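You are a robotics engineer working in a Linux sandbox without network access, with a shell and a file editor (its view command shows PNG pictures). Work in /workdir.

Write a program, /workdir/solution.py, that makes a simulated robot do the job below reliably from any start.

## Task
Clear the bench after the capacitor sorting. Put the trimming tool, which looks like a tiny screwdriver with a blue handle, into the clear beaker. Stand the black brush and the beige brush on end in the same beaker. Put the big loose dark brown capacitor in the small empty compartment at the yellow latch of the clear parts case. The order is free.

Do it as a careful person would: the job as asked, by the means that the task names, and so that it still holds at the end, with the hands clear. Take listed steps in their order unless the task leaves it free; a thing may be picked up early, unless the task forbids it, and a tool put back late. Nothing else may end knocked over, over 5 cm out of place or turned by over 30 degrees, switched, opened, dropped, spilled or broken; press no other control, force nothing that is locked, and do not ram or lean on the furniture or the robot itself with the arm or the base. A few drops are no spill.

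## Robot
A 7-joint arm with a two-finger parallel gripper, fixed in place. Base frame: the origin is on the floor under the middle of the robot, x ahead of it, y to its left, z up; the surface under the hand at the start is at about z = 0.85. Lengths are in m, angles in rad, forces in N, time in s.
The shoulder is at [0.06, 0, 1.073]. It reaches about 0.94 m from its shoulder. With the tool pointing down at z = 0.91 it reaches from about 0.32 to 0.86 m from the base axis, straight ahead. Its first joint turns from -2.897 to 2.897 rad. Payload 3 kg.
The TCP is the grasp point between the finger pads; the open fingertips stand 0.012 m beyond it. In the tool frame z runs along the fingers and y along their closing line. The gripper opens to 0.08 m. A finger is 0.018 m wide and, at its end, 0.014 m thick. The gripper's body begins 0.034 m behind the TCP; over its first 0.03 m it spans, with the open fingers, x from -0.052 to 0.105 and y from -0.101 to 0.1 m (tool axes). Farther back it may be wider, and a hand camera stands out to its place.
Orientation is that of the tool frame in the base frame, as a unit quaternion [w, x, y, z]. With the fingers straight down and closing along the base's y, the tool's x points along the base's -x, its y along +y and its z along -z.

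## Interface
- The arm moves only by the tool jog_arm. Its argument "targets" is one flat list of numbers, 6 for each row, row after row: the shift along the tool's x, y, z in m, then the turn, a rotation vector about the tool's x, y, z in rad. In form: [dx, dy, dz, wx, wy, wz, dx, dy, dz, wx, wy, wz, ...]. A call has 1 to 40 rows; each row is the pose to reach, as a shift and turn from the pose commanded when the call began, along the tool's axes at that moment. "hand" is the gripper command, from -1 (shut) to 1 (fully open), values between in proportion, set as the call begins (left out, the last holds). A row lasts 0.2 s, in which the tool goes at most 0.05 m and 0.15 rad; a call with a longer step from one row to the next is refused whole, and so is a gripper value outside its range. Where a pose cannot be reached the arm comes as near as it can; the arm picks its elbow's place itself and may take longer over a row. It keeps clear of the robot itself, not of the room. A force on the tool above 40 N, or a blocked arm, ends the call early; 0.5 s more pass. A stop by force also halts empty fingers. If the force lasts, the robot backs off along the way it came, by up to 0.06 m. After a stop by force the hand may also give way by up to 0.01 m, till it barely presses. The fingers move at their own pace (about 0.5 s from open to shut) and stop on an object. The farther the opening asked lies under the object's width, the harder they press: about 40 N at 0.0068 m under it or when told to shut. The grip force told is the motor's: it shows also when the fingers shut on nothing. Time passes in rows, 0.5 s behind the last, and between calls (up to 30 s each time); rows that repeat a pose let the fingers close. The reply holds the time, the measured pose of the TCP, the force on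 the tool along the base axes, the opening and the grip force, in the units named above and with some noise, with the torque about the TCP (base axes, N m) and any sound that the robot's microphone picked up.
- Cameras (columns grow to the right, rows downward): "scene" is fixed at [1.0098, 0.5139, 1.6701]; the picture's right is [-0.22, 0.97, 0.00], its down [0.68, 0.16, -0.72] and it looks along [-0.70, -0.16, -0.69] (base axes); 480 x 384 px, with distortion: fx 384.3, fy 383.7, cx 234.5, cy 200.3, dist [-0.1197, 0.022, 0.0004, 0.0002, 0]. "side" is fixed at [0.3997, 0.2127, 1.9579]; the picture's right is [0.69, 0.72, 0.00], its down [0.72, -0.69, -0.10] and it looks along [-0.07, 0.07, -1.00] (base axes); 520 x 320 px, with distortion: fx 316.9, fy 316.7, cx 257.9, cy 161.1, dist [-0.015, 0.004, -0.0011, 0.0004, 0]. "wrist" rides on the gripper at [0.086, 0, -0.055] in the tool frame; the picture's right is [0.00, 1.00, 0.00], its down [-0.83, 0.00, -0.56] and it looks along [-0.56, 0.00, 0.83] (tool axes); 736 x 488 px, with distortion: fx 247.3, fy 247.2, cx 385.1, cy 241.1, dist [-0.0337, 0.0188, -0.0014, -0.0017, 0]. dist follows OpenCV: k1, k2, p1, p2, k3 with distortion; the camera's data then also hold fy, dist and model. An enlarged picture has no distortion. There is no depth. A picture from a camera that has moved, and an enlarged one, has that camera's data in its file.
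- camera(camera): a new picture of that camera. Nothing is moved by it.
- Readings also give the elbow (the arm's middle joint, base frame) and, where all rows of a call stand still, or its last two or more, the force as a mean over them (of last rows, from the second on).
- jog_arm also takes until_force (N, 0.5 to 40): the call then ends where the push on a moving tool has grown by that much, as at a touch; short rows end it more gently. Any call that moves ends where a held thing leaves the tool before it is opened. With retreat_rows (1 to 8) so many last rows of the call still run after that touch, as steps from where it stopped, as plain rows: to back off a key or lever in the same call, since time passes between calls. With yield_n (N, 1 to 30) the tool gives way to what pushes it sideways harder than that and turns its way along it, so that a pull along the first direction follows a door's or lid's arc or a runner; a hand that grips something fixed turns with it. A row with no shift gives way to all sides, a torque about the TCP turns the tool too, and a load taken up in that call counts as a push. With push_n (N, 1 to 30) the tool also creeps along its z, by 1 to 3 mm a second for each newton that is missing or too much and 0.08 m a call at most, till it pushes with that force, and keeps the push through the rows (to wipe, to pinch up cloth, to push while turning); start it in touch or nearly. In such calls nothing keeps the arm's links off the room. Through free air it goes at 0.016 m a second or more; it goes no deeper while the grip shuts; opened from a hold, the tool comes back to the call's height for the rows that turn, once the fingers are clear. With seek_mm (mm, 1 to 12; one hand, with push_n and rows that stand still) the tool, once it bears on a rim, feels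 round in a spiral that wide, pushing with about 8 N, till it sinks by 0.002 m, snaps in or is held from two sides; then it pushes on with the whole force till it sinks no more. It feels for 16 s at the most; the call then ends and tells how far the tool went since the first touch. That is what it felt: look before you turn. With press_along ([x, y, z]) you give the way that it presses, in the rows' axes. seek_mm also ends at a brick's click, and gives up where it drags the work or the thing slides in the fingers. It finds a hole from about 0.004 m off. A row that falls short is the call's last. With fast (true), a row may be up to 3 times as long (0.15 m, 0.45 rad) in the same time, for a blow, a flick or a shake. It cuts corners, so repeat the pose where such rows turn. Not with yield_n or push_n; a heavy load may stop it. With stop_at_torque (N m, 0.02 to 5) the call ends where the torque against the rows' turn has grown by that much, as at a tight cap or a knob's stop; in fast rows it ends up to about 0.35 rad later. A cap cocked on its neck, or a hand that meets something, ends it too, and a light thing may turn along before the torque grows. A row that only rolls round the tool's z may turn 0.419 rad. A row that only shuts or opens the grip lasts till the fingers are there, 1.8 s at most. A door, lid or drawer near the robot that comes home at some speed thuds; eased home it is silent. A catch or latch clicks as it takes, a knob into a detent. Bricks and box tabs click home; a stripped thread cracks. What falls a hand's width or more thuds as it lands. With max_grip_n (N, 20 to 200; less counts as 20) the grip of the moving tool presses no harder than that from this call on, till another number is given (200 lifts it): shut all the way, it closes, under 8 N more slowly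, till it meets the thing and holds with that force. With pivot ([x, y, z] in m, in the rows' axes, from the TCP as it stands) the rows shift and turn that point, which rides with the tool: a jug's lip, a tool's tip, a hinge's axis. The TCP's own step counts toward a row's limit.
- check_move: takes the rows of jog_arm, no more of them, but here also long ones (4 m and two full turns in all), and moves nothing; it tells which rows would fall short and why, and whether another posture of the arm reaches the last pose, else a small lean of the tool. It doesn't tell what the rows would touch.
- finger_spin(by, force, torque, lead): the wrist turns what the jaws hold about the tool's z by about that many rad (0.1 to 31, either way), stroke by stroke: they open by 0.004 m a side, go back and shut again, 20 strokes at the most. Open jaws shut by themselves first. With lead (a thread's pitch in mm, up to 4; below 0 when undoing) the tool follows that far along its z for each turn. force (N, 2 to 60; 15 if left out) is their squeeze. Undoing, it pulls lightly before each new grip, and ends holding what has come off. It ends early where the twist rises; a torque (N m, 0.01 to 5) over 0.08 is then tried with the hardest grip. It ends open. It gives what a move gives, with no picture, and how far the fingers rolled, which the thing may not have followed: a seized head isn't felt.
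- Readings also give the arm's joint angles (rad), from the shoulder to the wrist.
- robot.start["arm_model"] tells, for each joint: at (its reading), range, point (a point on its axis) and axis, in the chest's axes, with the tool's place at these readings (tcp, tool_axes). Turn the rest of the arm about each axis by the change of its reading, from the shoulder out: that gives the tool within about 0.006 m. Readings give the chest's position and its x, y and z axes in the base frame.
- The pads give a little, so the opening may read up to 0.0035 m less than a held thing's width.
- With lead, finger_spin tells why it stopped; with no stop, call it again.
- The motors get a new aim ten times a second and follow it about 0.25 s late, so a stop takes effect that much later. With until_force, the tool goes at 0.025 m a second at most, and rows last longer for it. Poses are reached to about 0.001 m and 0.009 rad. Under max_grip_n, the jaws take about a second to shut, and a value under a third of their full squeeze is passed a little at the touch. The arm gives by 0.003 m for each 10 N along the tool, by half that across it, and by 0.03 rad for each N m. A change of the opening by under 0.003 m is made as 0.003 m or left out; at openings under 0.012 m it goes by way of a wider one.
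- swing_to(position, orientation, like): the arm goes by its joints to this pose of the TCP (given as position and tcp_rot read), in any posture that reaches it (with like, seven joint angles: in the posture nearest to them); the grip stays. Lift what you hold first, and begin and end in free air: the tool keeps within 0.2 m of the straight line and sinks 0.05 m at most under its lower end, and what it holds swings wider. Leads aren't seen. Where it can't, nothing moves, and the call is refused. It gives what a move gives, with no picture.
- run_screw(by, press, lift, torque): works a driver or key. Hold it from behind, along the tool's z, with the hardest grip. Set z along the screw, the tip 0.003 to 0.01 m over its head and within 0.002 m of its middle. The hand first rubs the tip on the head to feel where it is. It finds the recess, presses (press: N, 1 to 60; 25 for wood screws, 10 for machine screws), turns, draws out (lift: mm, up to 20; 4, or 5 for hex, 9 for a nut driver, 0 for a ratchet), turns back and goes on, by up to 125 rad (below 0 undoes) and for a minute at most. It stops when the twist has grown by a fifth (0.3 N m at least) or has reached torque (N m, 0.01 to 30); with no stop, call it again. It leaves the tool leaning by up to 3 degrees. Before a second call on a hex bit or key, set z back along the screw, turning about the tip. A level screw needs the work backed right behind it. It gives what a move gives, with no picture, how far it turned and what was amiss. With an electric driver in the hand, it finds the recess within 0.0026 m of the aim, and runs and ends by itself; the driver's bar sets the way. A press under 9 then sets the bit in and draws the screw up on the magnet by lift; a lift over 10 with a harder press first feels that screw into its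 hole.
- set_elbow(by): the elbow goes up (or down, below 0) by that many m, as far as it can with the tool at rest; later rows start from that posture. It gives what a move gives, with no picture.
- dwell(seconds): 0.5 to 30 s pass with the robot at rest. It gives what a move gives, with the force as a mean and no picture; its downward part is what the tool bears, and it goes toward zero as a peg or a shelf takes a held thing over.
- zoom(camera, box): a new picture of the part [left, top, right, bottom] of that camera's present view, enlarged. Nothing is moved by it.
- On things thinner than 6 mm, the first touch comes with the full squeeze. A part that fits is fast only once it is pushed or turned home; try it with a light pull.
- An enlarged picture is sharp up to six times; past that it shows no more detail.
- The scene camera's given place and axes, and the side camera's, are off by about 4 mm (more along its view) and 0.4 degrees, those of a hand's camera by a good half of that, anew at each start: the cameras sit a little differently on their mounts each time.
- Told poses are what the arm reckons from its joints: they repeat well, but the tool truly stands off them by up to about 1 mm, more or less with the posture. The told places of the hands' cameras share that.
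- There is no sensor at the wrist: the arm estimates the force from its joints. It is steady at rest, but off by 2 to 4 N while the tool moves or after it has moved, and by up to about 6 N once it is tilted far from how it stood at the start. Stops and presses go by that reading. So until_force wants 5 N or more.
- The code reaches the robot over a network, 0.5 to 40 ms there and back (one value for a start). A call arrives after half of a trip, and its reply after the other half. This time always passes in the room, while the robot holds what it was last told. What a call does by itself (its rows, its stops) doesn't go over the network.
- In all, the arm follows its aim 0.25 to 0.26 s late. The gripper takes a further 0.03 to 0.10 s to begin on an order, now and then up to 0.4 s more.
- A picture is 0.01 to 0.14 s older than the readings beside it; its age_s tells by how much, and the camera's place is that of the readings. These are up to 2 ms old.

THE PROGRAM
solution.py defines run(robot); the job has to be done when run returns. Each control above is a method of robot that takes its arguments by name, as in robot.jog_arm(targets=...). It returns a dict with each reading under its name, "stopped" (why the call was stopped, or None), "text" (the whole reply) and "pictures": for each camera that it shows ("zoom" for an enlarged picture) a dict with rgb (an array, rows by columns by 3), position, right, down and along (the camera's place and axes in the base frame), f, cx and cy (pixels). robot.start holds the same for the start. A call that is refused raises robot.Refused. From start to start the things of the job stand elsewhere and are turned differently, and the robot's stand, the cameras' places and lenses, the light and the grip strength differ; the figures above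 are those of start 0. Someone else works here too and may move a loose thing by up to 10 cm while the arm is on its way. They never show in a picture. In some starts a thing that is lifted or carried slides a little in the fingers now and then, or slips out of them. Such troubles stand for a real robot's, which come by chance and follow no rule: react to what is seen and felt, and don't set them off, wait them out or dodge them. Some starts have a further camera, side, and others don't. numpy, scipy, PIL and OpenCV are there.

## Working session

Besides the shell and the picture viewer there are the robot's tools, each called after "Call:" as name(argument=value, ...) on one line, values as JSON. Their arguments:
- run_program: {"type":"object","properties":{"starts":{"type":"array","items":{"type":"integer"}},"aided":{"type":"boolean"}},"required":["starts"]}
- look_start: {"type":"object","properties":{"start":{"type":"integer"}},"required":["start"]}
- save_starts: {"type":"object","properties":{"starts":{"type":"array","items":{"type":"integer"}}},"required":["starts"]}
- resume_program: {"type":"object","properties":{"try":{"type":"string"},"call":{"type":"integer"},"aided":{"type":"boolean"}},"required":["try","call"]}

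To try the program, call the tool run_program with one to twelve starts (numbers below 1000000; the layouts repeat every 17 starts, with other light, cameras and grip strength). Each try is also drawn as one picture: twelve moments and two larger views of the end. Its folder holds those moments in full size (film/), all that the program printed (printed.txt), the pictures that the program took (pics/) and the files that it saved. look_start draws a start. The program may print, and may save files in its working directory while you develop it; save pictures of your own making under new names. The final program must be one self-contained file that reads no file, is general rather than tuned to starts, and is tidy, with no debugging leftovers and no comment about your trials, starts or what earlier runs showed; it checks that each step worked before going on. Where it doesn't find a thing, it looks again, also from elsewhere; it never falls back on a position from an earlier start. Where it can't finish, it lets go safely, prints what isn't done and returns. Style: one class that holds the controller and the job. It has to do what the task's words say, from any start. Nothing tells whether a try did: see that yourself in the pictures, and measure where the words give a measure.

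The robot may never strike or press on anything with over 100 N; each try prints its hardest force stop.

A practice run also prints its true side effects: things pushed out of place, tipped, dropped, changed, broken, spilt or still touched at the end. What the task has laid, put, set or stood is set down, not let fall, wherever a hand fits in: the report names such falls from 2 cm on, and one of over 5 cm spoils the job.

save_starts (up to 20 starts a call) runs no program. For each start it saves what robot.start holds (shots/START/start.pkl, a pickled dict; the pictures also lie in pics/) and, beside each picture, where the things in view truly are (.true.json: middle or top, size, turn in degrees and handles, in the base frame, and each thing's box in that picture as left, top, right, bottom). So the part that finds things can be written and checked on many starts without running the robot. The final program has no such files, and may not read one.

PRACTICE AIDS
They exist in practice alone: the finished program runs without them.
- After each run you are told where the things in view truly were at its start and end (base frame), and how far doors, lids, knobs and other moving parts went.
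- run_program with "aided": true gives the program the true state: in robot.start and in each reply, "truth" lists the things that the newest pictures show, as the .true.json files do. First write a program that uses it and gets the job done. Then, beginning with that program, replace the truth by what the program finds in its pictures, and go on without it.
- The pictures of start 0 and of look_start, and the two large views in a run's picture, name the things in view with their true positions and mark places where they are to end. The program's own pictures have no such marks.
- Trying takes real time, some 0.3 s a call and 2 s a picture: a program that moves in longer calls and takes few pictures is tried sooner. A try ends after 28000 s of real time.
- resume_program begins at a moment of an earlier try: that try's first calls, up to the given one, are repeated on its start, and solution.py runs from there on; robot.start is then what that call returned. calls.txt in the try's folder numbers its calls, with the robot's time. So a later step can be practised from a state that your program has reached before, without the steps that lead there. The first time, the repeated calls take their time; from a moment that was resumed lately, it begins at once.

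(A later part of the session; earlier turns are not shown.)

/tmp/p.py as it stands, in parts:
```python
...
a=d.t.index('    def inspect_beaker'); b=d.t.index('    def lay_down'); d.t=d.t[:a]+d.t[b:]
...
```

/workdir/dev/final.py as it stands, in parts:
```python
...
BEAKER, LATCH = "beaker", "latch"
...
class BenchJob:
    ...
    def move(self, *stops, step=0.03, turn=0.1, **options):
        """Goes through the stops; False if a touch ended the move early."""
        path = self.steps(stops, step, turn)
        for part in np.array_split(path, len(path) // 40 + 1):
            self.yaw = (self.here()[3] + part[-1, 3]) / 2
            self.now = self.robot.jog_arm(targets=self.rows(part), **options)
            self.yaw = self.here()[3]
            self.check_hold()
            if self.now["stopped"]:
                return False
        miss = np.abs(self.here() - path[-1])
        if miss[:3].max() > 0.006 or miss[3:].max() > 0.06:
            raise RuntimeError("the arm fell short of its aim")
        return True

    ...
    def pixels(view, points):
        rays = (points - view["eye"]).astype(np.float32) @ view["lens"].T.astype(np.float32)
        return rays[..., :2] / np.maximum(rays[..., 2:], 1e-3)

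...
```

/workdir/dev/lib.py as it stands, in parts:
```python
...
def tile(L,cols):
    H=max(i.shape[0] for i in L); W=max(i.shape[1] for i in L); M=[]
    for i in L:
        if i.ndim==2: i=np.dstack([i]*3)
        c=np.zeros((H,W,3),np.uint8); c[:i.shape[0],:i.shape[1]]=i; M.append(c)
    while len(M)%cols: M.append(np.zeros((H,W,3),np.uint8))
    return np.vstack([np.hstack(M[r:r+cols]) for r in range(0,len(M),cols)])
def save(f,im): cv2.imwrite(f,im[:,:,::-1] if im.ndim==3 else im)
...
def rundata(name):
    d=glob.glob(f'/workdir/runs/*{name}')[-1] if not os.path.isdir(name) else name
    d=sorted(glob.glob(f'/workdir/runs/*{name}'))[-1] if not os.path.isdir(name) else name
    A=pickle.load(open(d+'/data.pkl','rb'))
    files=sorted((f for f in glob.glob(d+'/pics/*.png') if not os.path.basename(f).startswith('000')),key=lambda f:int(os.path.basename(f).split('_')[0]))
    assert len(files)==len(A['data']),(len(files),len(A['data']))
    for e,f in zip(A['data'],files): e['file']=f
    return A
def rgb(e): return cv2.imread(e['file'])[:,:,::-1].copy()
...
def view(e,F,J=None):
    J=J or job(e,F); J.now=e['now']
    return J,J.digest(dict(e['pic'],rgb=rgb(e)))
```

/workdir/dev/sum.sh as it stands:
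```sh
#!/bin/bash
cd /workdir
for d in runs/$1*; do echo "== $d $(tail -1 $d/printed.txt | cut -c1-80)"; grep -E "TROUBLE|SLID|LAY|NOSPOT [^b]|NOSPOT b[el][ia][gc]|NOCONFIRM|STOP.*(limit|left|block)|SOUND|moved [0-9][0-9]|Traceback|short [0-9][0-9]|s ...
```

Call:
run_program(starts=[36,37,38,39,40,41,42,43,44,45,46,47], aided=true)

```text
start 36: the program ran to its end; ended at 212 s after 128 calls; force stops 0; side effects: none; picture: runs/009_start36/film.png
truly, at the start (base frame, m): trimming tool middle [0.225, 0.518, 0.854], turned -82.0 degrees; lab beaker middle [0.293, 0.31, 0.897], turned 109.0 degrees; board brush middle [0.166, 0.578, 0.855], turned -137.0 degrees; flux brush middle [0.419, 0.271, 0.855], turned 13.0 degrees; 4700 microfarad radial capacitor middle [0.098, 0.597, 0.859], turned 132.0 degrees; empty latch compartment top [0.409, 0.677, 0.852], turned -60.0 degrees; 680 microfarad radial capacitor middle [0.347, 0.502, 0.856], turned -50.0 degrees; 680 microfarad radial capacitor middle [0.36, 0.485, 0.856], turned 166.0 degrees; 680 microfarad radial capacitor middle [0.359, 0.505, 0.858], turned 143.0 degrees; 680 microfarad radial capacitor middle [0.353, 0.52, 0.856], turned -37.0 degrees; 680 microfarad radial capacitor middle [0.388, 0.492, 0.859], turned 139.0 degrees; 680 microfarad radial capacitor middle [0.372, 0.513, 0.856], turned 142.0 degrees; 680 microfarad radial capacitor middle [0.395, 0.502, 0.86], turned 141.0 degrees; 680 microfarad radial capacitor middle [0.359, 0.53, 0.856], turned -89.0 degrees; 680 microfarad radial capacitor middle [0.371, 0.529, 0.86], turned -89.0 degrees; 680 microfarad radial capacitor middle [0.383, 0.524, 0.859], turned -89.0 degrees
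truly, at the end (base frame, m): trimming tool middle [0.288, 0.315, 0.884], turned -153.0 degrees; lab beaker middle [0.293, 0.31, 0.897], turned 109.0 degrees; board brush middle [0.287, 0.317, 0.915], turned 107.0 degrees; flux brush middle [0.296, 0.308, 0.918], turned 163.0 degrees; 4700 microfarad radial capacitor middle [0.404, 0.685, 0.861], turned 119.0 degrees; empty latch compartment top [0.409, 0.677, 0.852], turned -60.0 degrees; case latch middle [0.369, 0.654, 0.907], slid to 0.0 (shut 0.012, open 0.0); 22 microfarad axial capacitor middle [0.35, 0.727, 0.874], turned -42.0 degrees; 47 microfarad 25 volt radial capacitor middle [0.364, 0.704, 0.864], turned -47.0 degrees; 470 microfarad 25 volt radial capacitor middle [0.353, 0.723, 0.866], turned -131.0 degrees; bead capacitor middle [0.377, 0.71, 0.864], turned -12.0 degrees; film capacitor middle [0.318, 0.646, 0.861], turned 168.0 degrees; 22 microfarad radial capacitor middle [0.384, 0.727, 0.869], turned 12.0 degrees; film capacitor middle [0.342, 0.67, 0.854], turned 131.0 degrees; film capacitor middle [0.349, 0.627, 0.861], turned -135.0 degrees; 22 microfarad radial capacitor middle [0.362, 0.73, 0.866], turned -57.0 degrees
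truly, parts that move: alcohol pump dish slides from 0 (shut) to 7 (open) mm: -0 at the start, -0 to -0 on the way, -0 at the end; fan switch slides from 0 (shut) to 14 (open) mm: 0 at the start, 0 to 0 on the way, 0 at the end; case latch slides from 12 (shut) to 0 (open) mm: 0 at the start, 0 to 0 on the way, 0 at the end
Put away black brush: the hand met something on its way down
The bench is cleared.

start 37: the program ran to its end; ended at 428 s after 278 calls; force stops 0; side effects: none; picture: runs/009_start37/film.png
truly, at the start (base frame, m): trimming tool middle [-0.03, 0.576, 0.854], turned 166.0 degrees; lab beaker middle [0.24, 0.274, 0.897], turned 118.0 degrees; board brush middle [0.097, 0.442, 0.855], turned -180.0 degrees; flux brush middle [0.32, 0.352, 0.855], turned -25.0 degrees; 4700 microfarad radial capacitor middle [0.073, 0.664, 0.859], turned -64.0 degrees; empty latch compartment top [0.374, 0.713, 0.852], turned -60.0 degrees; stock sheet middle [0.587, 0.402, 0.85], its own corners [[0.405, 0.416, 0.851], [0.634, 0.227, 0.85], [0.768, 0.389, 0.851], [0.539, 0.578, 0.85]], 100% lying open; 680 microfarad radial capacitor middle [0.389, 0.516, 0.856], turned -105.0 degrees; 680 microfarad radial capacitor middle [0.353, 0.527, 0.859], turned 139.0 degrees; 680 microfarad radial capacitor middle [0.36, 0.537, 0.86], turned 141.0 degrees; 680 microfarad radial capacitor middle [0.324, 0.521, 0.856], turned 166.0 degrees; 680 microfarad radial capacitor middle [0.381, 0.53, 0.856], turned -97.0 degrees; 680 microfarad radial capacitor middle [0.404, 0.54, 0.856], turned -73.0 degrees; 680 microfarad radial capacitor middle [0.355, 0.551, 0.86], turned 173.0 degrees; 680 microfarad radial capacitor middle [0.324, 0.541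, 0.858], turned 143.0 degrees; 680 microfarad radial capacitor middle [0.337, 0.548, 0.856], turned 142.0 degrees
truly, at the end (base frame, m): trimming tool middle [0.234, 0.274, 0.884], turned 123.0 degrees; lab beaker middle [0.24, 0.274, 0.897], turned 118.0 degrees; board brush middle [0.23, 0.279, 0.914], turned -164.0 degrees; flux brush middle [0.249, 0.282, 0.919], turned 137.0 degrees; 4700 microfarad radial capacitor middle [0.371, 0.717, 0.861], turned -58.0 degrees; empty latch compartment top [0.374, 0.713, 0.852], turned -60.0 degrees; 680 microfarad radial capacitor middle [0.324, 0.521, 0.856], turned 166.0 degrees; 680 microfarad radial capacitor middle [0.353, 0.527, 0.859], turned 139.0 degrees; 680 microfarad radial capacitor middle [0.324, 0.541, 0.858], turned 143.0 degrees; 680 microfarad radial capacitor middle [0.312, 0.538, 0.856], turned -50.0 degrees; 680 microfarad radial capacitor middle [0.36, 0.537, 0.86], turned 141.0 degrees; 680 microfarad radial capacitor middle [0.337, 0.548, 0.856], turned 142.0 degrees; 680 microfarad radial capacitor middle [0.317, 0.555, 0.856], turned -37.0 degrees; 680 microfarad radial capacitor middle [0.389, 0.516, 0.856], turned -105.0 degrees; 680 microfarad radial capacitor middle [0.355, 0.551, 0.86], turned 173.0 degrees; 680 microfarad radial capacitor middle [0.381, 0.53, 0.856], turned -97.0 degrees
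truly, parts that move: fan switch slides from 0 (shut) to 14 (open) mm: 0 at the start, 0 to 0 on the way, 0 at the end; alcohol pump dish slides from 0 (shut) to 7 (open) mm: -0 at the start, -0 to -0 on the way, -0 at the end; case latch slides from 12 (shut) to 0 (open) mm: 0 at the start, 0 to 0 on the way, 0 at the end
Put away black brush: it slipped from the fingers
Put away beige brush: the beige brush is nowhere to be seen
Put away beige brush: the beige brush is nowhere to be seen
Put away beige brush: the beige brush is nowhere to be seen
Put away beige brush: the beige brush is nowhere to be seen
Put away beige brush: the beige brush is nowhere to be seen
Not put away: beige brush

start 38: the program ran to its end; ended at 213 s after 134 calls; force stops 0; side effects: none; picture: runs/009_start38/film.png
truly, at the start (base frame, m): trimming tool middle [0.162, 0.525, 0.854], turned 20.0 degrees; lab beaker middle [0.418, 0.221, 0.897], turned -115.0 degrees; board brush middle [0.231, 0.4, 0.855], turned -147.0 degrees; flux brush middle [0.489, 0.302, 0.855], turned 113.0 degrees; 4700 microfarad radial capacitor middle [0.07, 0.551, 0.859], turned 102.0 degrees; empty latch compartment top [0.445, 0.713, 0.852], turned -60.0 degrees; 1000 microfarad axial capacitor middle [0.157, 0.726, 0.857], turned 18.0 degrees; 1000 microfarad axial capacitor middle [0.136, 0.751, 0.862], turned 68.0 degrees; 1000 microfarad axial capacitor middle [0.201, 0.719, 0.857], turned 31.0 degrees; 1000 microfarad axial capacitor middle [0.185, 0.731, 0.858], turned 31.0 degrees; 1000 microfarad axial capacitor middle [0.153, 0.751, 0.857], turned -115.0 degrees; 1000 microfarad axial capacitor middle [0.176, 0.759, 0.857], turned 89.0 degrees; 1000 microfarad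 axial capacitor middle [0.241, 0.71, 0.857], turned 19.0 degrees; 1000 microfarad axial capacitor middle [0.233, 0.723, 0.86], turned -158.0 degrees; 1000 microfarad axial capacitor middle [0.211, 0.742, 0.857], turned 20.0 degrees; 1000 microfarad axial capacitor middle [0.146, 0.787, 0.858], turned 78.0 degrees
truly, at the end (base frame, m): trimming tool middle [0.415, 0.217, 0.884], turned -72.0 degrees; lab beaker middle [0.418, 0.221, 0.897], turned -115.0 degrees; board brush middle [0.416, 0.219, 0.917], turned 152.0 degrees; flux brush middle [0.421, 0.232, 0.92], turned 173.0 degrees; 4700 microfarad radial capacitor middle [0.441, 0.721, 0.861], turned 121.0 degrees; empty latch compartment top [0.445, 0.713, 0.852], turned -60.0 degrees; case latch middle [0.404, 0.689, 0.907], slid to 0.0 (shut 0.012, open 0.0); film capacitor middle [0.353, 0.682, 0.861], turned 168.0 degrees; film capacitor middle [0.384, 0.662, 0.861], turned -135.0 degrees; film capacitor middle [0.363, 0.654, 0.861], turned -64.0 degrees; film capacitor middle [0.367, 0.691, 0.854], turned -47.0 degrees; film capacitor middle [0.387, 0.67, 0.854], turned -149.0 degrees; film capacitor middle [0.384, 0.633, 0.861], turned -165.0 degrees; film capacitor middle [0.348, 0.67, 0.854], turned 77.0 degrees; film capacitor middle [0.377, 0.705, 0.854], turned 131.0 degrees; film capacitor middle [0.401, 0.684, 0.855], turned 121.0 degrees
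truly, parts that move: alcohol pump dish slides from 0 (shut) to 7 (open) mm: -0 at the start, -0 to -0 on the way, -0 at the end; case latch slides from 12 (shut) to 0 (open) mm: 0 at the start, 0 to 0 on the way, 0 at the end
Put away black brush: the fingers did not close on it
The bench is cleared.

start 39: the program ran to its end; ended at 265 s after 187 calls; force stops 0; side effects: none; picture: runs/009_start39/film.png
truly, at the start (base frame, m): trimming tool middle [0.15, 0.525, 0.854], turned 150.0 degrees; lab beaker middle [0.335, 0.27, 0.897], turned -152.0 degrees; board brush middle [0.232, 0.43, 0.855], turned -148.0 degrees; flux brush middle [0.487, 0.29, 0.855], turned 24.0 degrees; 4700 microfarad radial capacitor middle [0.135, 0.624, 0.859], turned 78.0 degrees; empty latch compartment top [0.445, 0.713, 0.852], turned -60.0 degrees
truly, at the end (base frame, m): trimming tool middle [0.332, 0.264, 0.884], turned -32.0 degrees; lab beaker middle [0.335, 0.27, 0.897], turned -152.0 degrees; board brush middle [0.326, 0.269, 0.914], turned -174.0 degrees; flux brush middle [0.321, 0.285, 0.919], turned -173.0 degrees; 4700 microfarad radial capacitor middle [0.44, 0.721, 0.861], turned 121.0 degrees; empty latch compartment top [0.445, 0.713, 0.852], turned -60.0 degrees; case latch middle [0.405, 0.689, 0.907], slid to 0.0 (shut 0.012, open 0.0); film capacitor middle [0.354, 0.681, 0.861], turned 168.0 degrees; film capacitor middle [0.384, 0.662, 0.861], turned -135.0 degrees; film capacitor middle [0.363, 0.654, 0.861], turned -64.0 degrees; film capacitor middle [0.367, 0.691, 0.854], turned -48.0 degrees; film capacitor middle [0.388, 0.67, 0.854], turned -149.0 degrees; film capacitor middle [0.348, 0.67, 0.854], turned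 77.0 degrees; film capacitor middle [0.384, 0.633, 0.861], turned -165.0 degrees; film capacitor middle [0.377, 0.705, 0.854], turned 131.0 degrees; film capacitor middle [0.402, 0.684, 0.855], turned 121.0 degrees
truly, parts that move: alcohol pump dish slides from 0 (shut) to 7 (open) mm: -0 at the start, -0 to -0 on the way, -0 at the end; case latch slides from 12 (shut) to 0 (open) mm: 0 at the start, 0 to 0 on the way, 0 at the end
Put away trimming tool: it cannot be taken by its end
Put away beige brush: it is no longer under the hand
The bench is cleared.

start 40: the program ran to its end; ended at 238 s after 156 calls; force stops 0; side effects: none; picture: runs/009_start40/film.png
truly, at the start (base frame, m): trimming tool middle [0.276, 0.415, 0.854], turned -160.0 degrees; lab beaker middle [0.375, 0.234, 0.897], turned -128.0 degrees; board brush middle [0.095, 0.456, 0.855], turned -50.0 degrees; flux brush middle [0.46, 0.188, 0.855], turned 61.0 degrees; 4700 microfarad radial capacitor middle [0.178, 0.601, 0.859], turned -160.0 degrees; empty latch compartment top [0.48, 0.677, 0.852], turned -60.0 degrees; 680 microfarad radial capacitor middle [0.459, 0.492, 0.859], turned 139.0 degrees; 680 microfarad radial capacitor middle [0.43, 0.485, 0.856], turned 166.0 degrees; 680 microfarad radial capacitor middle [0.466, 0.502, 0.86], turned 141.0 degrees; 680 microfarad radial capacitor middle [0.495, 0.48, 0.856], turned -105.0 degrees; 680 microfarad radial capacitor middle [0.43, 0.505, 0.858], turned 143.0 degrees; 680 microfarad radial capacitor middle [0.443, 0.513, 0.856], turned 142.0 degrees; stock sheet middle [0.693, 0.367, 0.85], its own corners [[0.511, 0.381, 0.851], [0.74, 0.192, 0.85], [0.874, 0.354, 0.851], [0.645, 0.543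, 0.85]], 100% lying open; 680 microfarad radial capacitor middle [0.487, 0.495, 0.856], turned -97.0 degrees; 680 microfarad radial capacitor middle [0.461, 0.515, 0.86], turned 173.0 degrees; 680 microfarad radial capacitor middle [0.418, 0.502, 0.856], turned -50.0 degrees
truly, at the end (base frame, m): trimming tool middle [0.363, 0.245, 0.894], turned -50.0 degrees; lab beaker middle [0.375, 0.234, 0.897], turned -128.0 degrees; board brush middle [0.372, 0.239, 0.915], turned 126.0 degrees; flux brush middle [0.46, 0.188, 0.855], turned 61.0 degrees; 4700 microfarad radial capacitor middle [0.478, 0.683, 0.861], turned 121.0 degrees; empty latch compartment top [0.48, 0.677, 0.852], turned -60.0 degrees; 680 microfarad radial capacitor middle [0.43, 0.485, 0.856], turned 166.0 degrees; 680 microfarad radial capacitor middle [0.459, 0.492, 0.859], turned 139.0 degrees; 680 microfarad radial capacitor middle [0.43, 0.505, 0.858], turned 143.0 degrees; 680 microfarad radial capacitor middle [0.466, 0.502, 0.86], turned 141.0 degrees; 680 microfarad radial capacitor middle [0.418, 0.502, 0.856], turned -50.0 degrees; 680 microfarad radial capacitor middle [0.443, 0.513, 0.856], turned 142.0 degrees; 680 microfarad radial capacitor middle [0.495, 0.48, 0.856], turned -105.0 degrees; 680 microfarad radial capacitor middle [0.461, 0.515, 0.86], turned 173.0 degrees; 680 microfarad radial capacitor middle [0.423, 0.52, 0.856], turned -37.0 degrees; 680 microfarad radial capacitor middle [0.487, 0.495, 0.856], turned -97.0 degrees
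truly, parts that move: alcohol pump dish slides from 0 (shut) to 7 (open) mm: -0 at the start, -0 to -0 on the way, -0 at the end; case latch slides from 12 (shut) to 0 (open) mm: 0 at the start, 0 to 0 on the way, 0 at the end
Put away beige brush: there is no room for the fingers
Put away beige brush: there is no room for the fingers
Put away beige brush: there is no room for the fingers
Put away beige brush: there is no room for the fingers
Put away beige brush: there is no room for the fingers
Put away beige brush: there is no room for the fingers
Not put away: beige brush

start 41: the program ran to its end; ended at 234 s after 146 calls; force stops 0; side effects: none; picture: runs/009_start41/film.png
truly, at the start (base frame, m): trimming tool middle [0.462, 0.329, 0.854], turned 83.0 degrees; lab beaker middle [0.511, -0.226, 0.897], turned -81.0 degrees; board brush middle [0.36, 0.257, 0.855], turned 45.0 degrees; flux brush middle [0.504, -0.046, 0.855], turned -174.0 degrees; 4700 microfarad radial capacitor middle [0.394, 0.364, 0.859], turned 141.0 degrees; empty latch compartment top [0.768, 0.189, 0.852], turned -105.0 degrees; 680 microfarad radial capacitor middle [0.601, 0.11, 0.856], turned -95.0 degrees; 680 microfarad radial capacitor middle [0.617, 0.118, 0.856], turned -82.0 degrees; 680 microfarad radial capacitor middle [0.597, 0.089, 0.856], turned 121.0 degrees; 680 microfarad radial capacitor middle [0.611, 0.103, 0.858], turned 98.0 degrees; 680 microfarad radial capacitor middle [0.626, 0.099, 0.856], turned 97.0 degrees; 680 microfarad radial capacitor middle [0.628, 0.121, 0.856], turned -134.0 degrees; 680 microfarad radial capacitor middle [0.622, 0.073, 0.859], turned 94.0 degrees; 680 microfarad radial capacitor middle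 [0.636, 0.112, 0.86], turned -134.0 degrees; 680 microfarad radial capacitor middle [0.634, 0.075, 0.86], turned 96.0 degrees; 680 microfarad radial capacitor middle [0.641, 0.099, 0.859], turned -134.0 degrees
truly, at the end (base frame, m): trimming tool middle [0.512, -0.23, 0.884], turned -131.0 degrees; lab beaker middle [0.511, -0.226, 0.897], turned -81.0 degrees; board brush middle [0.515, -0.217, 0.915], turned 18.0 degrees; flux brush middle [0.529, -0.232, 0.918], turned 43.0 degrees; 4700 microfarad radial capacitor middle [0.771, 0.2, 0.861], turned 77.0 degrees; empty latch compartment top [0.768, 0.189, 0.852], turned -105.0 degrees; case latch middle [0.724, 0.201, 0.907], slid to 0.0 (shut 0.012, open 0.0); 22 microfarad axial capacitor middle [0.762, 0.266, 0.874], turned -87.0 degrees; 47 microfarad 25 volt radial capacitor middle [0.755, 0.241, 0.864], turned -92.0 degrees; 470 microfarad 25 volt radial capacitor middle [0.761, 0.262, 0.866], turned -176.0 degrees; bead capacitor middle [0.769, 0.235, 0.864], turned -57.0 degrees; 22 microfarad radial capacitor middle [0.786, 0.242, 0.869], turned -33.0 degrees; film capacitor middle [0.682, 0.232, 0.861], turned 123.0 degrees; 22 microfarad radial capacitor middle [0.772, 0.26, 0.866], turned -102.0 degrees; 470 microfarad 25 volt radial capacitor middle [0.766, 0.251, 0.86], turned 6.0 degrees; 470 microfarad 25 volt radial capacitor middle [0.76, 0.237, 0.857], turned 76.0 degrees
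truly, parts that move: fan switch slides from 0 (shut) to 14 (open) mm: 0 at the start, 0 to 0 on the way, 0 at the end; case latch slides from 12 (shut) to 0 (open) mm: 0 at the start, 0 to 0 on the way, 0 at the end; alcohol pump dish slides from 0 (shut) to 7 (open) mm: -0 at the start, -0 to -0 on the way, -0 at the end
The bench is cleared.

start 42: the program ran to its end; ended at 267 s after 187 calls; force stops 0; side effects: none; picture: runs/009_start42/film.png
truly, at the start (base frame, m): trimming tool middle [0.063, 0.502, 0.854], turned 131.0 degrees; lab beaker middle [0.43, 0.387, 0.897], turned 130.0 degrees; board brush middle [0.233, 0.41, 0.855], turned 7.0 degrees; flux brush middle [0.419, 0.208, 0.855], turned -95.0 degrees; 4700 microfarad radial capacitor middle [0.075, 0.592, 0.859], turned -119.0 degrees; empty latch compartment top [0.445, 0.713, 0.852], turned -60.0 degrees; 680 microfarad radial capacitor middle [0.382, 0.538, 0.856], turned -50.0 degrees; 680 microfarad radial capacitor middle [0.388, 0.555, 0.856], turned -37.0 degrees; film capacitor middle [0.304, 0.666, 0.854], turned -91.0 degrees; case latch middle [0.404, 0.689, 0.907], slid to 0.0 (shut 0.012, open 0.0); 680 microfarad radial capacitor middle [0.394, 0.541, 0.858], turned 143.0 degrees; film capacitor middle [0.332, 0.647, 0.854], turned 42.0 degrees; 680 microfarad radial capacitor middle [0.394, 0.565, 0.856], turned -89.0 degrees; 680 microfarad radial capacitor middle [0.395, 0.521, 0.856], turned 166.0 degrees; film capacitor middle [0.363, 0.654, 0.861], turned -64.0 degrees; 680 microfarad radial capacitor middle [0.406, 0.565, 0.86], turned -89.0 degrees
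truly, at the end (base frame, m): trimming tool middle [0.425, 0.386, 0.884], turned -81.0 degrees; lab beaker middle [0.43, 0.387, 0.897], turned 130.0 degrees; board brush middle [0.423, 0.392, 0.914], turned 147.0 degrees; flux brush middle [0.408, 0.384, 0.92], turned 130.0 degrees; 4700 microfarad radial capacitor middle [0.443, 0.717, 0.861], turned -59.0 degrees; empty latch compartment top [0.445, 0.713, 0.852], turned -60.0 degrees; case latch middle [0.404, 0.689, 0.907], slid to 0.0 (shut 0.012, open 0.0); film capacitor middle [0.353, 0.682, 0.861], turned 168.0 degrees; film capacitor middle [0.384, 0.662, 0.861], turned -135.0 degrees; film capacitor middle [0.363, 0.654, 0.861], turned -64.0 degrees; film capacitor middle [0.367, 0.691, 0.854], turned -47.0 degrees; film capacitor middle [0.387, 0.67, 0.854], turned -149.0 degrees; film capacitor middle [0.348, 0.67, 0.854], turned 77.0 degrees; film capacitor middle [0.377, 0.705, 0.854], turned 131.0 degrees; film capacitor middle [0.384, 0.633, 0.861], turned -165.0 degrees; film capacitor middle [0.401, 0.684, 0.855], turned 121.0 degrees
truly, parts that move: case latch slides from 12 (shut) to 0 (open) mm: 0 at the start, 0 to 0 on the way, 0 at the end; alcohol pump dish slides from 0 (shut) to 7 (open) mm: -0 at the start, -0 to -0 on the way, -0 at the end; fan switch slides from 0 (shut) to 14 (open) mm: 0 at the start, 0 to 0 on the way, 0 at the end
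Put away beige brush: it cannot be taken by its end
The bench is cleared.

start 43: the program ran to its end; ended at 217 s after 142 calls; force stops 0; side effects: none; picture: runs/009_start43/film.png
truly, at the start (base frame, m): trimming tool middle [0.38, 0.147, 0.854], turned -107.0 degrees; lab beaker middle [0.461, -0.042, 0.897], turned 30.0 degrees; board brush middle [0.47, 0.135, 0.855], turned 92.0 degrees; flux brush middle [0.583, -0.147, 0.855], turned -92.0 degrees; 4700 microfarad radial capacitor middle [0.397, 0.411, 0.859], turned -64.0 degrees; empty latch compartment top [0.818, 0.239, 0.852], turned -105.0 degrees; 1000 microfarad axial capacitor middle [0.625, 0.452, 0.857], turned -27.0 degrees; 1000 microfarad axial capacitor middle [0.65, 0.416, 0.857], turned -14.0 degrees; 1000 microfarad axial capacitor middle [0.648, 0.436, 0.858], turned -14.0 degrees; 1000 microfarad axial capacitor middle [0.673, 0.381, 0.857], turned -26.0 degrees; 1000 microfarad axial capacitor middle [0.676, 0.396, 0.86], turned 157.0 degrees; film capacitor middle [0.686, 0.306, 0.854], turned -136.0 degrees; 1000 microfarad axial capacitor middle [0.639, 0.472, 0.857], turned -160.0 degrees; 1000 microfarad axial capacitor middle [0.628, 0.485, 0.862], turned 22.0 degrees; 1000 microfarad axial capacitor middle [0.692, 0.365, 0.86], turned 46.0 degrees; 1000 microfarad axial capacitor middle [0.674, 0.425, 0.857], turned -25.0 degrees
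truly, at the end (base frame, m): trimming tool middle [0.472, -0.03, 0.893], turned -164.0 degrees; lab beaker middle [0.461, -0.042, 0.897], turned 30.0 degrees; board brush middle [0.463, -0.033, 0.913], turned 75.0 degrees; flux brush middle [0.485, -0.043, 0.919], turned 61.0 degrees; 4700 microfarad radial capacitor middle [0.82, 0.242, 0.861], turned -103.0 degrees; empty latch compartment top [0.818, 0.239, 0.852], turned -105.0 degrees; case latch middle [0.774, 0.251, 0.907], slid to 0.0 (shut 0.012, open 0.0); film capacitor middle [0.732, 0.282, 0.861], turned 123.0 degrees; film capacitor middle [0.74, 0.247, 0.861], turned -180.0 degrees; 22 microfarad axial capacitor middle [0.812, 0.316, 0.874], turned -87.0 degrees; 47 microfarad 25 volt radial capacitor middle [0.805, 0.291, 0.864], turned -92.0 degrees; film capacitor middle [0.72, 0.256, 0.861], turned -109.0 degrees; film capacitor middle [0.765, 0.282, 0.854], turned 86.0 degrees; film capacitor middle [0.748, 0.279, 0.854], turned -93.0 degrees; film capacitor middle [0.748, 0.25, 0.854], turned 166.0 degrees; 470 microfarad 25 volt radial capacitor middle [0.811, 0.312, 0.866], turned -176.0 degrees
truly, parts that move: alcohol pump dish slides from 0 (shut) to 7 (open) mm: -0 at the start, -0 to -0 on the way, -0 at the end; fan switch slides from 0 (shut) to 14 (open) mm: 0 at the start, 0 to 0 on the way, 0 at the end; case latch slides from 12 (shut) to 0 (open) mm: 0 at the start, 0 to 0 on the way, 0 at the end
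The bench is cleared.

start 44: the program ran to its end; ended at 239 s after 167 calls; force stops 0; side effects: none; picture: runs/009_start44/film.png
truly, at the start (base frame, m): trimming tool middle [0.1, 0.673, 0.854], turned -158.0 degrees; lab beaker middle [0.383, 0.184, 0.897], turned 114.0 degrees; board brush middle [0.255, 0.398, 0.855], turned 90.0 degrees; flux brush middle [0.614, 0.195, 0.855], turned 174.0 degrees; 4700 microfarad radial capacitor middle [0.071, 0.559, 0.859], turned -43.0 degrees; empty latch compartment top [0.445, 0.713, 0.852], turned -60.0 degrees; 680 microfarad radial capacitor middle [0.395, 0.521, 0.856], turned 166.0 degrees; 680 microfarad radial capacitor middle [0.395, 0.541, 0.858], turned 143.0 degrees; 680 microfarad radial capacitor middle [0.424, 0.527, 0.859], turned 139.0 degrees; 680 microfarad radial capacitor middle [0.382, 0.538, 0.856], turned -50.0 degrees; 680 microfarad radial capacitor middle [0.43, 0.537, 0.86], turned 141.0 degrees
truly, at the end (base frame, m): trimming tool middle [0.384, 0.187, 0.884], turned -51.0 degrees; lab beaker middle [0.383, 0.185, 0.897], turned 114.0 degrees; board brush middle [0.366, 0.193, 0.917], turned 97.0 degrees; flux brush middle [0.378, 0.186, 0.917], turned 110.0 degrees; 4700 microfarad radial capacitor middle [0.446, 0.711, 0.861], turned -58.0 degrees; empty latch compartment top [0.445, 0.713, 0.852], turned -60.0 degrees; case latch middle [0.405, 0.689, 0.907], slid to 0.0 (shut 0.012, open 0.0); film capacitor middle [0.354, 0.681, 0.861], turned 168.0 degrees; film capacitor middle [0.384, 0.662, 0.861], turned -135.0 degrees; film capacitor middle [0.363, 0.654, 0.861], turned -64.0 degrees; film capacitor middle [0.367, 0.691, 0.854],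 turned -48.0 degrees; film capacitor middle [0.388, 0.67, 0.854], turned -149.0 degrees; film capacitor middle [0.348, 0.67, 0.854], turned 77.0 degrees; film capacitor middle [0.377, 0.705, 0.854], turned 131.0 degrees; film capacitor middle [0.384, 0.633, 0.861], turned -165.0 degrees; film capacitor middle [0.402, 0.684, 0.855], turned 121.0 degrees
truly, parts that move: alcohol pump dish slides from 0 (shut) to 7 (open) mm: -0 at the start, -0 to -0 on the way, -0 at the end; case latch slides from 12 (shut) to 0 (open) mm: 0 at the start, 0 to 0 on the way, 0 at the end; fan switch slides from 0 (shut) to 14 (open) mm: 0 at the start, 0 to 0 on the way, 0 at the end
Put away trimming tool: it cannot be taken by its end
The bench is cleared.

start 45: the program ran to its end; ended at 221 s after 132 calls; force stops 0; side effects: none; picture: runs/009_start45/film.png
truly, at the start (base frame, m): trimming tool middle [0.043, 0.505, 0.854], turned 172.0 degrees; lab beaker middle [0.346, 0.305, 0.897], turned -96.0 degrees; board brush middle [0.256, 0.447, 0.855], turned -89.0 degrees; flux brush middle [0.448, 0.17, 0.855], turned 41.0 degrees; 4700 microfarad radial capacitor middle [0.11, 0.619, 0.859], turned -102.0 degrees; empty latch compartment top [0.409, 0.678, 0.852], turned -60.0 degrees
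truly, at the end (base frame, m): trimming tool middle [0.345, 0.299, 0.883], turned -27.0 degrees; lab beaker middle [0.346, 0.305, 0.897], turned -96.0 degrees; board brush middle [0.338, 0.306, 0.915], turned -166.0 degrees; flux brush middle [0.331, 0.319, 0.919], turned -152.0 degrees; 4700 microfarad radial capacitor middle [0.408, 0.682, 0.861], turned -59.0 degrees; empty latch compartment top [0.409, 0.678, 0.852], turned -60.0 degrees; case latch middle [0.369, 0.654, 0.907], slid to 0.0 (shut 0.012, open 0.0); 22 microfarad axial capacitor middle [0.35, 0.727, 0.874], turned -42.0 degrees; 47 microfarad 25 volt radial capacitor middle [0.364, 0.704, 0.864], turned -47.0 degrees; 470 microfarad 25 volt radial capacitor middle [0.352, 0.723, 0.866], turned -131.0 degrees; bead capacitor middle [0.377, 0.71, 0.864], turned -12.0 degrees; film capacitor middle [0.318, 0.646, 0.861], turned 168.0 degrees; 22 microfarad radial capacitor middle [0.384, 0.727, 0.869], turned 12.0 degrees; film capacitor middle [0.342, 0.67, 0.854], turned 131.0 degrees; film capacitor middle [0.348, 0.627, 0.861], turned -135.0 degrees; 22 microfarad radial capacitor middle [0.362, 0.73, 0.866], turned -57.0 degrees
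truly, parts that move: alcohol pump dish slides from 0 (shut) to 7 (open) mm: -0 at the start, -0 to -0 on the way, -0 at the end; fan switch slides from 0 (shut) to 14 (open) mm: 0 at the start, 0 to 0 on the way, 0 at the end; case latch slides from 12 (shut) to 0 (open) mm: 0 at the start, 0 to 0 on the way, 0 at the end
Put away beige brush: the fingers did not close on it
The bench is cleared.

start 46: the program ran to its end; ended at 182 s after 113 calls; force stops 0; side effects: none; picture: runs/009_start46/film.png
truly, at the start (base frame, m): trimming tool middle [0.317, 0.45, 0.854], turned -171.0 degrees; lab beaker middle [0.428, 0.294, 0.897], turned 155.0 degrees; board brush middle [0.097, 0.484, 0.855], turned -160.0 degrees; flux brush middle [0.491, 0.124, 0.855], turned 178.0 degrees; 4700 microfarad radial capacitor middle [0.174, 0.57, 0.859], turned -50.0 degrees; empty latch compartment top [0.48, 0.678, 0.852], turned -60.0 degrees; 1000 microfarad axial capacitor middle [0.193, 0.691, 0.857], turned 18.0 degrees; 1000 microfarad axial capacitor middle [0.171, 0.716, 0.862], turned 68.0 degrees
truly, at the end (base frame, m): trimming tool middle [0.428, 0.313, 0.894], turned -97.0 degrees; lab beaker middle [0.428, 0.294, 0.897], turned 155.0 degrees; board brush middle [0.421, 0.301, 0.915], turned 94.0 degrees; flux brush middle [0.43, 0.294, 0.919], turned 156.0 degrees; 4700 microfarad radial capacitor middle [0.479, 0.681, 0.861], turned -59.0 degrees; empty latch compartment top [0.48, 0.678, 0.852], turned -60.0 degrees; case latch middle [0.44, 0.654, 0.907], slid to 0.0 (shut 0.012, open 0.0); film capacitor middle [0.389, 0.646, 0.861], turned 168.0 degrees; 22 microfarad axial capacitor middle [0.421, 0.727, 0.874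], turned -42.0 degrees; 47 microfarad 25 volt radial capacitor middle [0.434, 0.704, 0.864], turned -47.0 degrees; film capacitor middle [0.419, 0.627, 0.861], turned -135.0 degrees; film capacitor middle [0.413, 0.67, 0.854], turned 131.0 degrees; 470 microfarad 25 volt radial capacitor middle [0.423, 0.723, 0.866], turned -131.0 degrees; film capacitor middle [0.402, 0.656, 0.854], turned -47.0 degrees; film capacitor middle [0.399, 0.619, 0.861], turned -64.0 degrees; bead capacitor middle [0.447, 0.71, 0.864], turned -12.0 degrees
truly, parts that move: case latch slides from 12 (shut) to 0 (open) mm: 0 at the start, 0 to 0 on the way, 0 at the end; alcohol pump dish slides from 0 (shut) to 7 (open) mm: -0 at the start, -0 to -0 on the way, -0 at the end
The bench is cleared.

start 47: the program ran to its end; ended at 424 s after 272 calls; force stops 0; side effects: none; picture: runs/009_start47/film.png
truly, at the start (base frame, m): trimming tool middle [0.054, 0.538, 0.854], turned -161.0 degrees; lab beaker middle [0.244, 0.302, 0.897], turned 103.0 degrees; board brush middle [0.149, 0.548, 0.855], turned -138.0 degrees; flux brush middle [0.572, 0.176, 0.855], turned 175.0 degrees; 4700 microfarad radial capacitor middle [0.105, 0.626, 0.859], turned 57.0 degrees; empty latch compartment top [0.409, 0.677, 0.852], turned -60.0 degrees
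truly, at the end (base frame, m): trimming tool middle [0.237, 0.306, 0.885], turned 85.0 degrees; lab beaker middle [0.244, 0.302, 0.897], turned 103.0 degrees; board brush middle [0.236, 0.302, 0.913], turned -152.0 degrees; flux brush middle [0.249, 0.302, 0.919], turned 146.0 degrees; 4700 microfarad radial capacitor middle [0.405, 0.687, 0.861], turned 121.0 degrees; empty latch compartment top [0.409, 0.677, 0.852], turned -60.0 degrees; 680 microfarad radial capacitor middle [0.36, 0.485, 0.856], turned 166.0 degrees; 680 microfarad radial capacitor middle [0.347, 0.502, 0.856], turned -50.0 degrees; 680 microfarad radial capacitor middle [0.359, 0.505, 0.858], turned 143.0 degrees; 680 microfarad radial capacitor middle [0.388, 0.492, 0.859], turned 139.0 degrees; 680 microfarad radial capacitor middle [0.372, 0.513, 0.856], turned 142.0 degrees; 680 microfarad radial capacitor middle [0.353, 0.52, 0.856], turned -37.0 degrees; 680 microfarad radial capacitor middle [0.395, 0.502, 0.86], turned 141.0 degrees; 680 microfarad radial capacitor middle [0.391, 0.515, 0.86], turned 173.0 degrees; 680 microfarad radial capacitor middle [0.359, 0.53, 0.856], turned -89.0 degrees; 680 microfarad radial capacitor middle [0.424, 0.48, 0.856], turned -105.0 degrees
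truly, parts that move: alcohol pump dish slides from 0 (shut) to 7 (open) mm: -0 at the start, -0 to -0 on the way, -0 at the end; fan switch slides from 0 (shut) to 14 (open) mm: 0 at the start, 0 to 0 on the way, 0 at the end; case latch slides from 12 (shut) to 0 (open) mm: 0 at the start, 0 to 0 on the way, 0 at the end
Put away black brush: it is no longer under the hand
Put away beige brush: it slipped from the fingers
Put away beige brush: the beige brush is nowhere to be seen
Put away beige brush: the beige brush is nowhere to be seen
Put away beige brush: the beige brush is nowhere to be seen
Put away beige brush: the beige brush is nowhere to be seen
Not put away: beige brush
```

```bash
cd /workdir && dev/sum.sh 009 210 | grep -v "NOSPOT beige\|nowhere\|no room" | sed 's/RuntimeError//' | cut -c1-175
```

```text
== runs/009_start36 The bench is cleared.
 47    82  sink [0.144, 0.555, 0.866, 7.024, 0.7] short 33.2 q [0.9, 0.3, 0.6, 2.3, -1.6, 0.6, -1.1] F [-2.4, 0.2, -0.8]
 47    82 TROUBLE put_away ('the hand met something on its way down') [0.143, 0.555, 0.9, 7.025, 0.696] [0.9, 0.3, 0.6, 2.3, -1.6, 0.6, -1.1]
== runs/009_start37 Not put away: beige brush
 55    91    STOP jog_arm stopped in row 2: the held thing left the tool; the commanded pose is now the measured one [0.0633, 0.4409, 0.9511] [0.6, -0.8, -3.2] 0.0
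 55    93 TROUBLE put_away ('it slipped from the fingers') [0.063, 0.441, 0.951, 6.296, 0.698] [1.0, -0.0, 0.8, 2.5, -0.8, 1.0, -0.8]
 65   106  spot black brush 0.94 err [-0.4, 0.7] moved 34
== runs/009_start38 The bench is cleared.
 48    86 TROUBLE put_away ('the fingers did not close on it') [0.204, 0.382, 0.867, 6.869, 0.698] [0.3, 0.0, 0.9, 2.7, -2.0, 0.4, -0.6]
 58   102  spot black brush 0.74 err [-0.4, -0.4] moved 95
 72   122 SLID
== runs/009_start39 The bench is cleared.
 32    44 LAY DOWN
 61    66 TROUBLE put_away ('it cannot be taken by its end') [0.082, 0.52, 0.894, 4.077, -0.001] [1.3, 0.2, 0.2, 2.3, -0.1, 0.6, 0.6]
 61    66 LAY DOWN
130   176  NOCONFIRM beige brush [0.74, 0.72] [0.475, 0.286, 0.855] true [0.445, 0.304, 0.855]
130   176 TROUBLE put_away ('it is no longer under the hand') [0.518, 0.304, 0.927, 3.554, 0.699] [0.4, 0.6, 0.2, 1.6, -0.0, 1.7, 0.2]
140   190  spot beige brush 0.91 err [-0.6, 1.7] moved 62
== runs/009_start40 Not put away: beige brush
 49    85 LAY DOWN
== runs/009_start41 The bench is cleared.
 24    41 LAY DOWN
 91   146 LAY DOWN
== runs/009_start42 The bench is cleared.
 24    40 LAY DOWN
 92   149 LAY DOWN
125   175 TROUBLE put_away ('it cannot be taken by its end') [0.52, 0.2, 0.894, 2.945, -0.002] [0.7, 0.2, -0.3, 2.4, 0.1, 0.6, 0.6]
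125   175 LAY DOWN
== runs/009_start43 The bench is cleared.
 83   124 LAY DOWN
 92   139  spot beige brush 0.92 err [0.2, 2.4] moved 69
== runs/009_start44 The bench is cleared.
 26    44 LAY DOWN
 56    68 TROUBLE put_away ('it cannot be taken by its end') [0.14, 0.5, 0.894, 3.947, 0.007] [1.3, 0.2, 0.1, 2.4, -0.0, 0.6, 0.6]
 56    68 LAY DOWN
== runs/009_start45 The bench is cleared.
 75   135 TROUBLE put_away ('the fingers did not close on it') [0.473, 0.191, 0.867, 3.86, 0.7] [1.3, 0.7, -0.9, 2.0, 0.3, 1.4, -0.5]
 85   149  spot beige brush 0.93 err [0.1, -2.4] moved 89
== runs/009_start46 The bench is cleared.
== runs/009_start47 Not put away: beige brush
 28    49 SLID
 48    81  NOCONFIRM black brush [] [0.159, 0.557, 0.855] true [0.221, 0.529, 0.855]
 48    81 TROUBLE put_away ('it is no longer under the hand') [0.125, 0.526, 0.927, 7.025, 0.702] [0.9, 0.1, 0.5, 2.4, -1.5, 0.5, -1.1]
 58    97  spot black brush 0.89 err [0.3, 1.8] moved 82
 97   156    STOP jog_arm stopped in row 3: the held thing left the tool; the commanded pose is now the measured one [0.4862, 0.2232, 0.9412] [0.6, 1.4, 0.5] 0.0
 97   157 TROUBLE put_away ('it slipped from the fingers') [0.486, 0.223, 0.941, 6.101, 0.449] [0.1, -0.1, 0.4, 2.6, -0.8, 0.3, -1.7]
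107   173  spot beige brush 0.95 err [0.2, 1.2] moved 46
162   259  NOSPOT capacitor [0.26, 0.25] around [0.276, 0.155, 0.859] true ([0.105, 0.626, 0.859], 0)
172   276  spot capacitor 0.92 err [-1.1, 0.6] moved 500
```

```bash
cd /workdir && grep -h -E "standing beige|absent beige" runs/009_start37/log.txt runs/009_start47/log.txt | cut -c1-120; sed -n '/spot trimming/,/standing/p' runs/009_start39/log.txt | head -50 | cut -c1-190; grep -A8 "spot beige" runs/009_start40/log.txt | head -12 | cut -c1-200
```

```text
 43    75  absent beige brush -0.21
 63   103  absent beige brush -0.21
 89   144  absent beige brush -0.0
118   190  standing beige brush 0.07 err [-22.0, 0.0, -4.0] lean 24 true tilt 74
149   241  standing beige brush 0.07 err [-19.0, -5.0, -5.0] lean 26 true tilt 74
176   280  standing beige brush 0.01 err [-22.0, -2.0, -4.0] lean 25 true tilt 74
224   350  standing beige brush 0.03 err [-16.0, -12.0, -6.0] lean 27 true tilt 74
251   388  standing beige brush 0.35 err [1.0, -1.0, -1.0] lean 16 true tilt 74
278   428  standing beige brush 0.03 err [-24.0, -1.0, -4.0] lean 24 true tilt 74
 43    72  absent beige brush -0.22
 56    93  absent beige brush -0.22
 84   138  absent beige brush -0.01
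105   169  absent beige brush -0.0
131   211  standing beige brush 0.08 err [-12.0, 1.0, -6.0] lean 29 true tilt 90
160   255  standing beige brush 0.03 err [-12.0, -0.0, -7.0] lean 30 true tilt 90
218   347  standing beige brush 0.04 err [-12.0, 0.0, -7.0] lean 29 true tilt 90
245   386  standing beige brush 0.03 err [-12.0, -0.0, -7.0] lean 29 true tilt 90
272   424  standing beige brush 0.03 err [-12.0, 1.0, -7.0] lean 29 true tilt 90
 16    34  spot trimming tool 0.81 err [0.2, 0.8] moved 3
 17    34    short: row 11, 12 (row 11: joint 2, 7 at its end (1 is at the shoulder); short by 0.002 m and 0.07 rad; another posture of the arm reaches the last pose)
 18    34    short: row 12 (row 12: joint 2, 7 at its end (1 is at the shoulder); short by 0.144 m and 0.017 rad; another posture of the arm reaches the last pose)
 19    34    short: row 11, 12 (row 11: joint 2, 7 at its end (1 is at the shoulder); short by 0.002 m and 0.07 rad; another posture of the arm reaches the last pose)
 20    34    short: row 11, 12 (row 11: joint 1, 2, 7 at its end (1 is at the shoulder); short by 0.001 m and 0.122 rad; another posture of the arm reaches the last pose)
 21    34    short: row 11, 12 (row 11: joint 2, 7 at its end (1 is at the shoulder); short by 0.002 m and 0.07 rad; another posture of the arm reaches the last pose)
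 22    34    short: row 11, 12 (row 11: joint 1, 2, 7 at its end (1 is at the shoulder); short by 0.001 m and 0.122 rad; another posture of the arm reaches the last pose)
 23    34    short: row 12 (row 12: joint 2, 7 at its end (1 is at the shoulder); short by 0.144 m and 0.017 rad; another posture of the arm reaches the last pose)
 24    34    short: row 11, 12 (row 11: joint 2, 7 at its end (1 is at the shoulder); short by 0.002 m and 0.07 rad; another posture of the arm reaches the last pose)
 24    34 GRASP trimming tool (True,) None
 25    34 GRASP trimming tool (False,) ([0.166, 0.517, 0.863, 5.752, 0.0], 0.0, 0.033, 0.02)
 27    36  confirm trimming tool 0.77 err [-0.2, 0.8]
 30    41  sink [0.165, 0.517, 0.863, 5.764, 0.0] short -0.2 q [1.1, 0.3, 0.3, 2.3, -0.1, 0.6, -1.2] F [-0.7, -1.1, 2.2]
 31    42  grip 0.012 37.2 [0.0, -1.0, 1.3]
 32    44 LAY DOWN
 37    52  sink [0.08, 0.52, 0.866, 4.074, 0.003] short -0.3 q [1.4, 0.3, 0.2, 2.3, -0.1, 0.6, 0.7] F [0.2, 0.3, 0.8]
 38    53  grip 0.028 0.0 [0.1, 0.3, 0.9]
 41    56  spot trimming tool 0.77 err [0.1, 0.4] moved 0
 42    56    short: row 11, 12 (row 11: the arm would meet the robot's body; short by 0.001 m and 0.646 rad; another posture of the arm reaches the last pose)
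 43    56    short: row 11, 12 (row 11: the arm would meet the robot's body; short by 0.001 m and 0.82 rad; another posture of the arm reaches the last pose)
 44    56    short: row 11, 12 (row 11: the arm would meet the robot's body; short by 0.001 m and 0.646 rad; another posture of the arm reaches the last pose)
 45    56    short: row 11, 12 (row 11: the arm would meet the robot's body; short by 0.001 m and 0.942 rad; another posture of the arm reaches the last pose)
 46    56    short: row 11, 12 (row 11: the arm would meet the robot's body; short by 0.001 m and 0.82 rad; another posture of the arm reaches the last pose)
 47    56    short: row 11, 12 (row 11: the arm would meet the robot's body; short by 0.001 m and 0.942 rad; another posture of the arm reaches the last pose)
 48    56    short: row 11, 12 (row 11: the arm would meet the robot's body; short by 0.001 m and 0.646 rad; another posture of the arm reaches the last pose)
 49    56    short: row 11, 12 (row 11: the arm would meet the robot's body; short by 0.001 m and 0.82 rad; another posture of the arm reaches the last pose)
 50    56    short: row 11, 12 (row 11: the arm would meet the robot's body; short by 0.001 m and 0.646 rad; another posture of the arm reaches the last pose)
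 51    56    short: row 11, 12 (row 11: the arm would meet the robot's body; short by 0.001 m and 0.942 rad; another posture of the arm reaches the last pose)
 52    56    short: row 11, 12 (row 11: the arm would meet the robot's body; short by 0.001 m and 0.82 rad; another posture of the arm reaches the last pose)
 53    56    short: row 11, 12 (row 11: the arm would meet the robot's body; short by 0.001 m and 0.942 rad; another posture of the arm reaches the last pose)
 53    56 GRASP trimming tool (True,) None
 54    56 GRASP trimming tool (False,) ([0.08, 0.519, 0.863, 4.082, 0.0], 0.0, 0.033, 0.07)
 56    58  confirm trimming tool 0.77 err [1.4, 2.6]
 59    63  sink [0.082, 0.521, 0.863, 4.077, 0.0] short 0.3 q [1.3, 0.3, 0.2, 2.3, -0.1, 0.5, 0.7] F [-0.6, -0.1, 0.8]
 60    64  grip 0.012 37.2 [-0.4, -0.2, 0.4]
 61    66 TROUBLE put_away RuntimeError('it cannot be taken by its end') [0.082, 0.52, 0.894, 4.077, -0.001] [1.3, 0.2, 0.2, 2.3, -0.1, 0.6, 0.6]
 61    66 LAY DOWN
 65    70  sink [0.1, 0.52, 0.866, 3.436, 0.001] short 0.3 q [1.4, 0.3, 0.1, 2.3, -0.1, 0.6, 1.2] F [-1.0, -0.3, 1.9]
 66    72  grip 0.028 0.1 [-0.2, -0.1, 1.5]
 68    75  grip 0.036 0.1 [-0.1, 0.0, -0.3]
 71    80  spot beaker 0.95 err [1.3, 0.3] moved 1
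 75    86  confirm beaker 0.72 err [1.9, -0.6]
 75    86  absent trimming tool 0.0
 75    86  absent black brush -0.12
 75    86  absent beige brush -0.2
 77    90  spot trimming tool 0.78 err [0.5, 0.2] moved 2
 78    90 GRASP trimming tool (True,) ([0.085, 0.517, 0.866, 6.534, 0.7], -0.013, 0.033, 0.06)
 80    96  confirm trimming tool 0.89 err [-0.6, 0.9]
 83   101  sink [0.084, 0.518, 0.866, 6.537, 0.7] short -0.3 q [1.1, 0.4, 0.6, 2.3, -1.3, 1.0, -0.7] F [1.6, -0.1, 1.2]
 84   102  grip 0.012 37.5 [1.7, -0.2, 1.7]
 83   139  spot beige brush 0.94 err [-0.7, 0.6] moved 3
 83   139  confirm beaker 0.7 err [-1.2, 1.8]
 83   139 GRASP beige brush (True,) None
 83   139 GRASP beige brush (False,) None
 83   139 TROUBLE put_away RuntimeError('there is no room for the fingers') [0.477, 0.237, 1.019, 4.28, 0.349] [0.2, 0.0, 0.4, 2.1, -0.2, 1.3, -0.5]
 86   142  spot beaker 0.85 err [-0.5, 0.8] moved 1
 90   147  confirm beaker 0.66 err [-2.0, 1.9]
 90   147  standing trimming tool 0.2 err [1.0, 13.0, 1.0] lean 15 true tilt 76
 90   147  standing black brush 0.63 err [0.0, -1.0, -1.0] lean 26 true tilt 62
--
 92   150  spot beige brush 0.92 err [-1.0, 0.8] moved 0
 92   150  confirm beaker 0.74 err [-1.7, 1.3]
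```

```bash
cd /workdir && grep -n -B4 -A12 "short 33.2" runs/009_start36/log.txt | cut -c1-200 | grep -v "standing\|absent"; cat > /tmp/t.py <<'E'
import sys; sys.path.insert(0,'dev')
from lib import *
import final as F
from final import *
L=[]
for r,n in (('009_start37',118),('009_start47',131)):
    D=rundata(r)['data']; i=[k for k,e in enumerate(D) if e['n']==n][0]
    for e in D[i-2:i+1]:
        J,v=view(e,F); c=J.pixels(v,np.r_[J.known[BEAKER]['centre'][:2],0.92]).astype(int)
        sl=np.s_[max(c[1]-130,0):c[1]+130,c[0]-110:c[0]+110]
        L.append(np.vstack([rgb(e)[sl],(np.dstack([v['tan'],v['brown'],v['shade']*0.5])*255).clip(0,255).astype(np.uint8)[sl]]))
save('/tmp/a.png',tile(L,6))
E
python3 /tmp/t.py
```

```text
20- 42    74  spot black brush 0.93 err [0.1, -1.1] moved 1
21- 43    74 GRASP black brush (True,) ([0.142, 0.556, 0.866, 7.022, 0.7], 0.0445, 0.02, 0.69)
22- 45    79  confirm black brush 0.87 err [1.2, -2.0]
23- 47    80    STOP jog_arm stopped in row 7: the force on the tool changed by as much as was asked; the commanded pose now lies on the row's line, as far along as the tool got [0.1434, 0.5548, 0.899
24: 47    82  sink [0.144, 0.555, 0.866, 7.024, 0.7] short 33.2 q [0.9, 0.3, 0.6, 2.3, -1.6, 0.6, -1.1] F [-2.4, 0.2, -0.8]
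25- 47    82 TROUBLE put_away RuntimeError('the hand met something on its way down') [0.143, 0.555, 0.9, 7.025, 0.696] [0.9, 0.3, 0.6, 2.3, -1.6, 0.6, -1.1]
26- 48    83  grip 0.028 0.0 [-2.4, 0.4, -0.8]
27- 51    88  spot beaker 0.94 err [-0.1, -0.5] moved 0
28- 55    93  confirm beaker 0.72 err [0.3, 1.8]
32- 57    98  spot black brush 0.93 err [0.1, -1.0] moved 0
33- 58    98 GRASP black brush (True,) ([0.142, 0.556, 0.866, 7.019, 0.7], 0.0445, 0.02, 0.69)
34- 60   102  confirm black brush 0.9 err [1.3, -1.9]
35- 63   108  sink [0.144, 0.555, 0.866, 7.028, 0.7] short 0.3 q [0.9, 0.4, 0.6, 2.3, -1.7, 0.6, -1.0] F [0.0, -0.1, 1.2]
36- 64   110  grip 0.009 21.5 [0.5, 0.0, 1.4]
```

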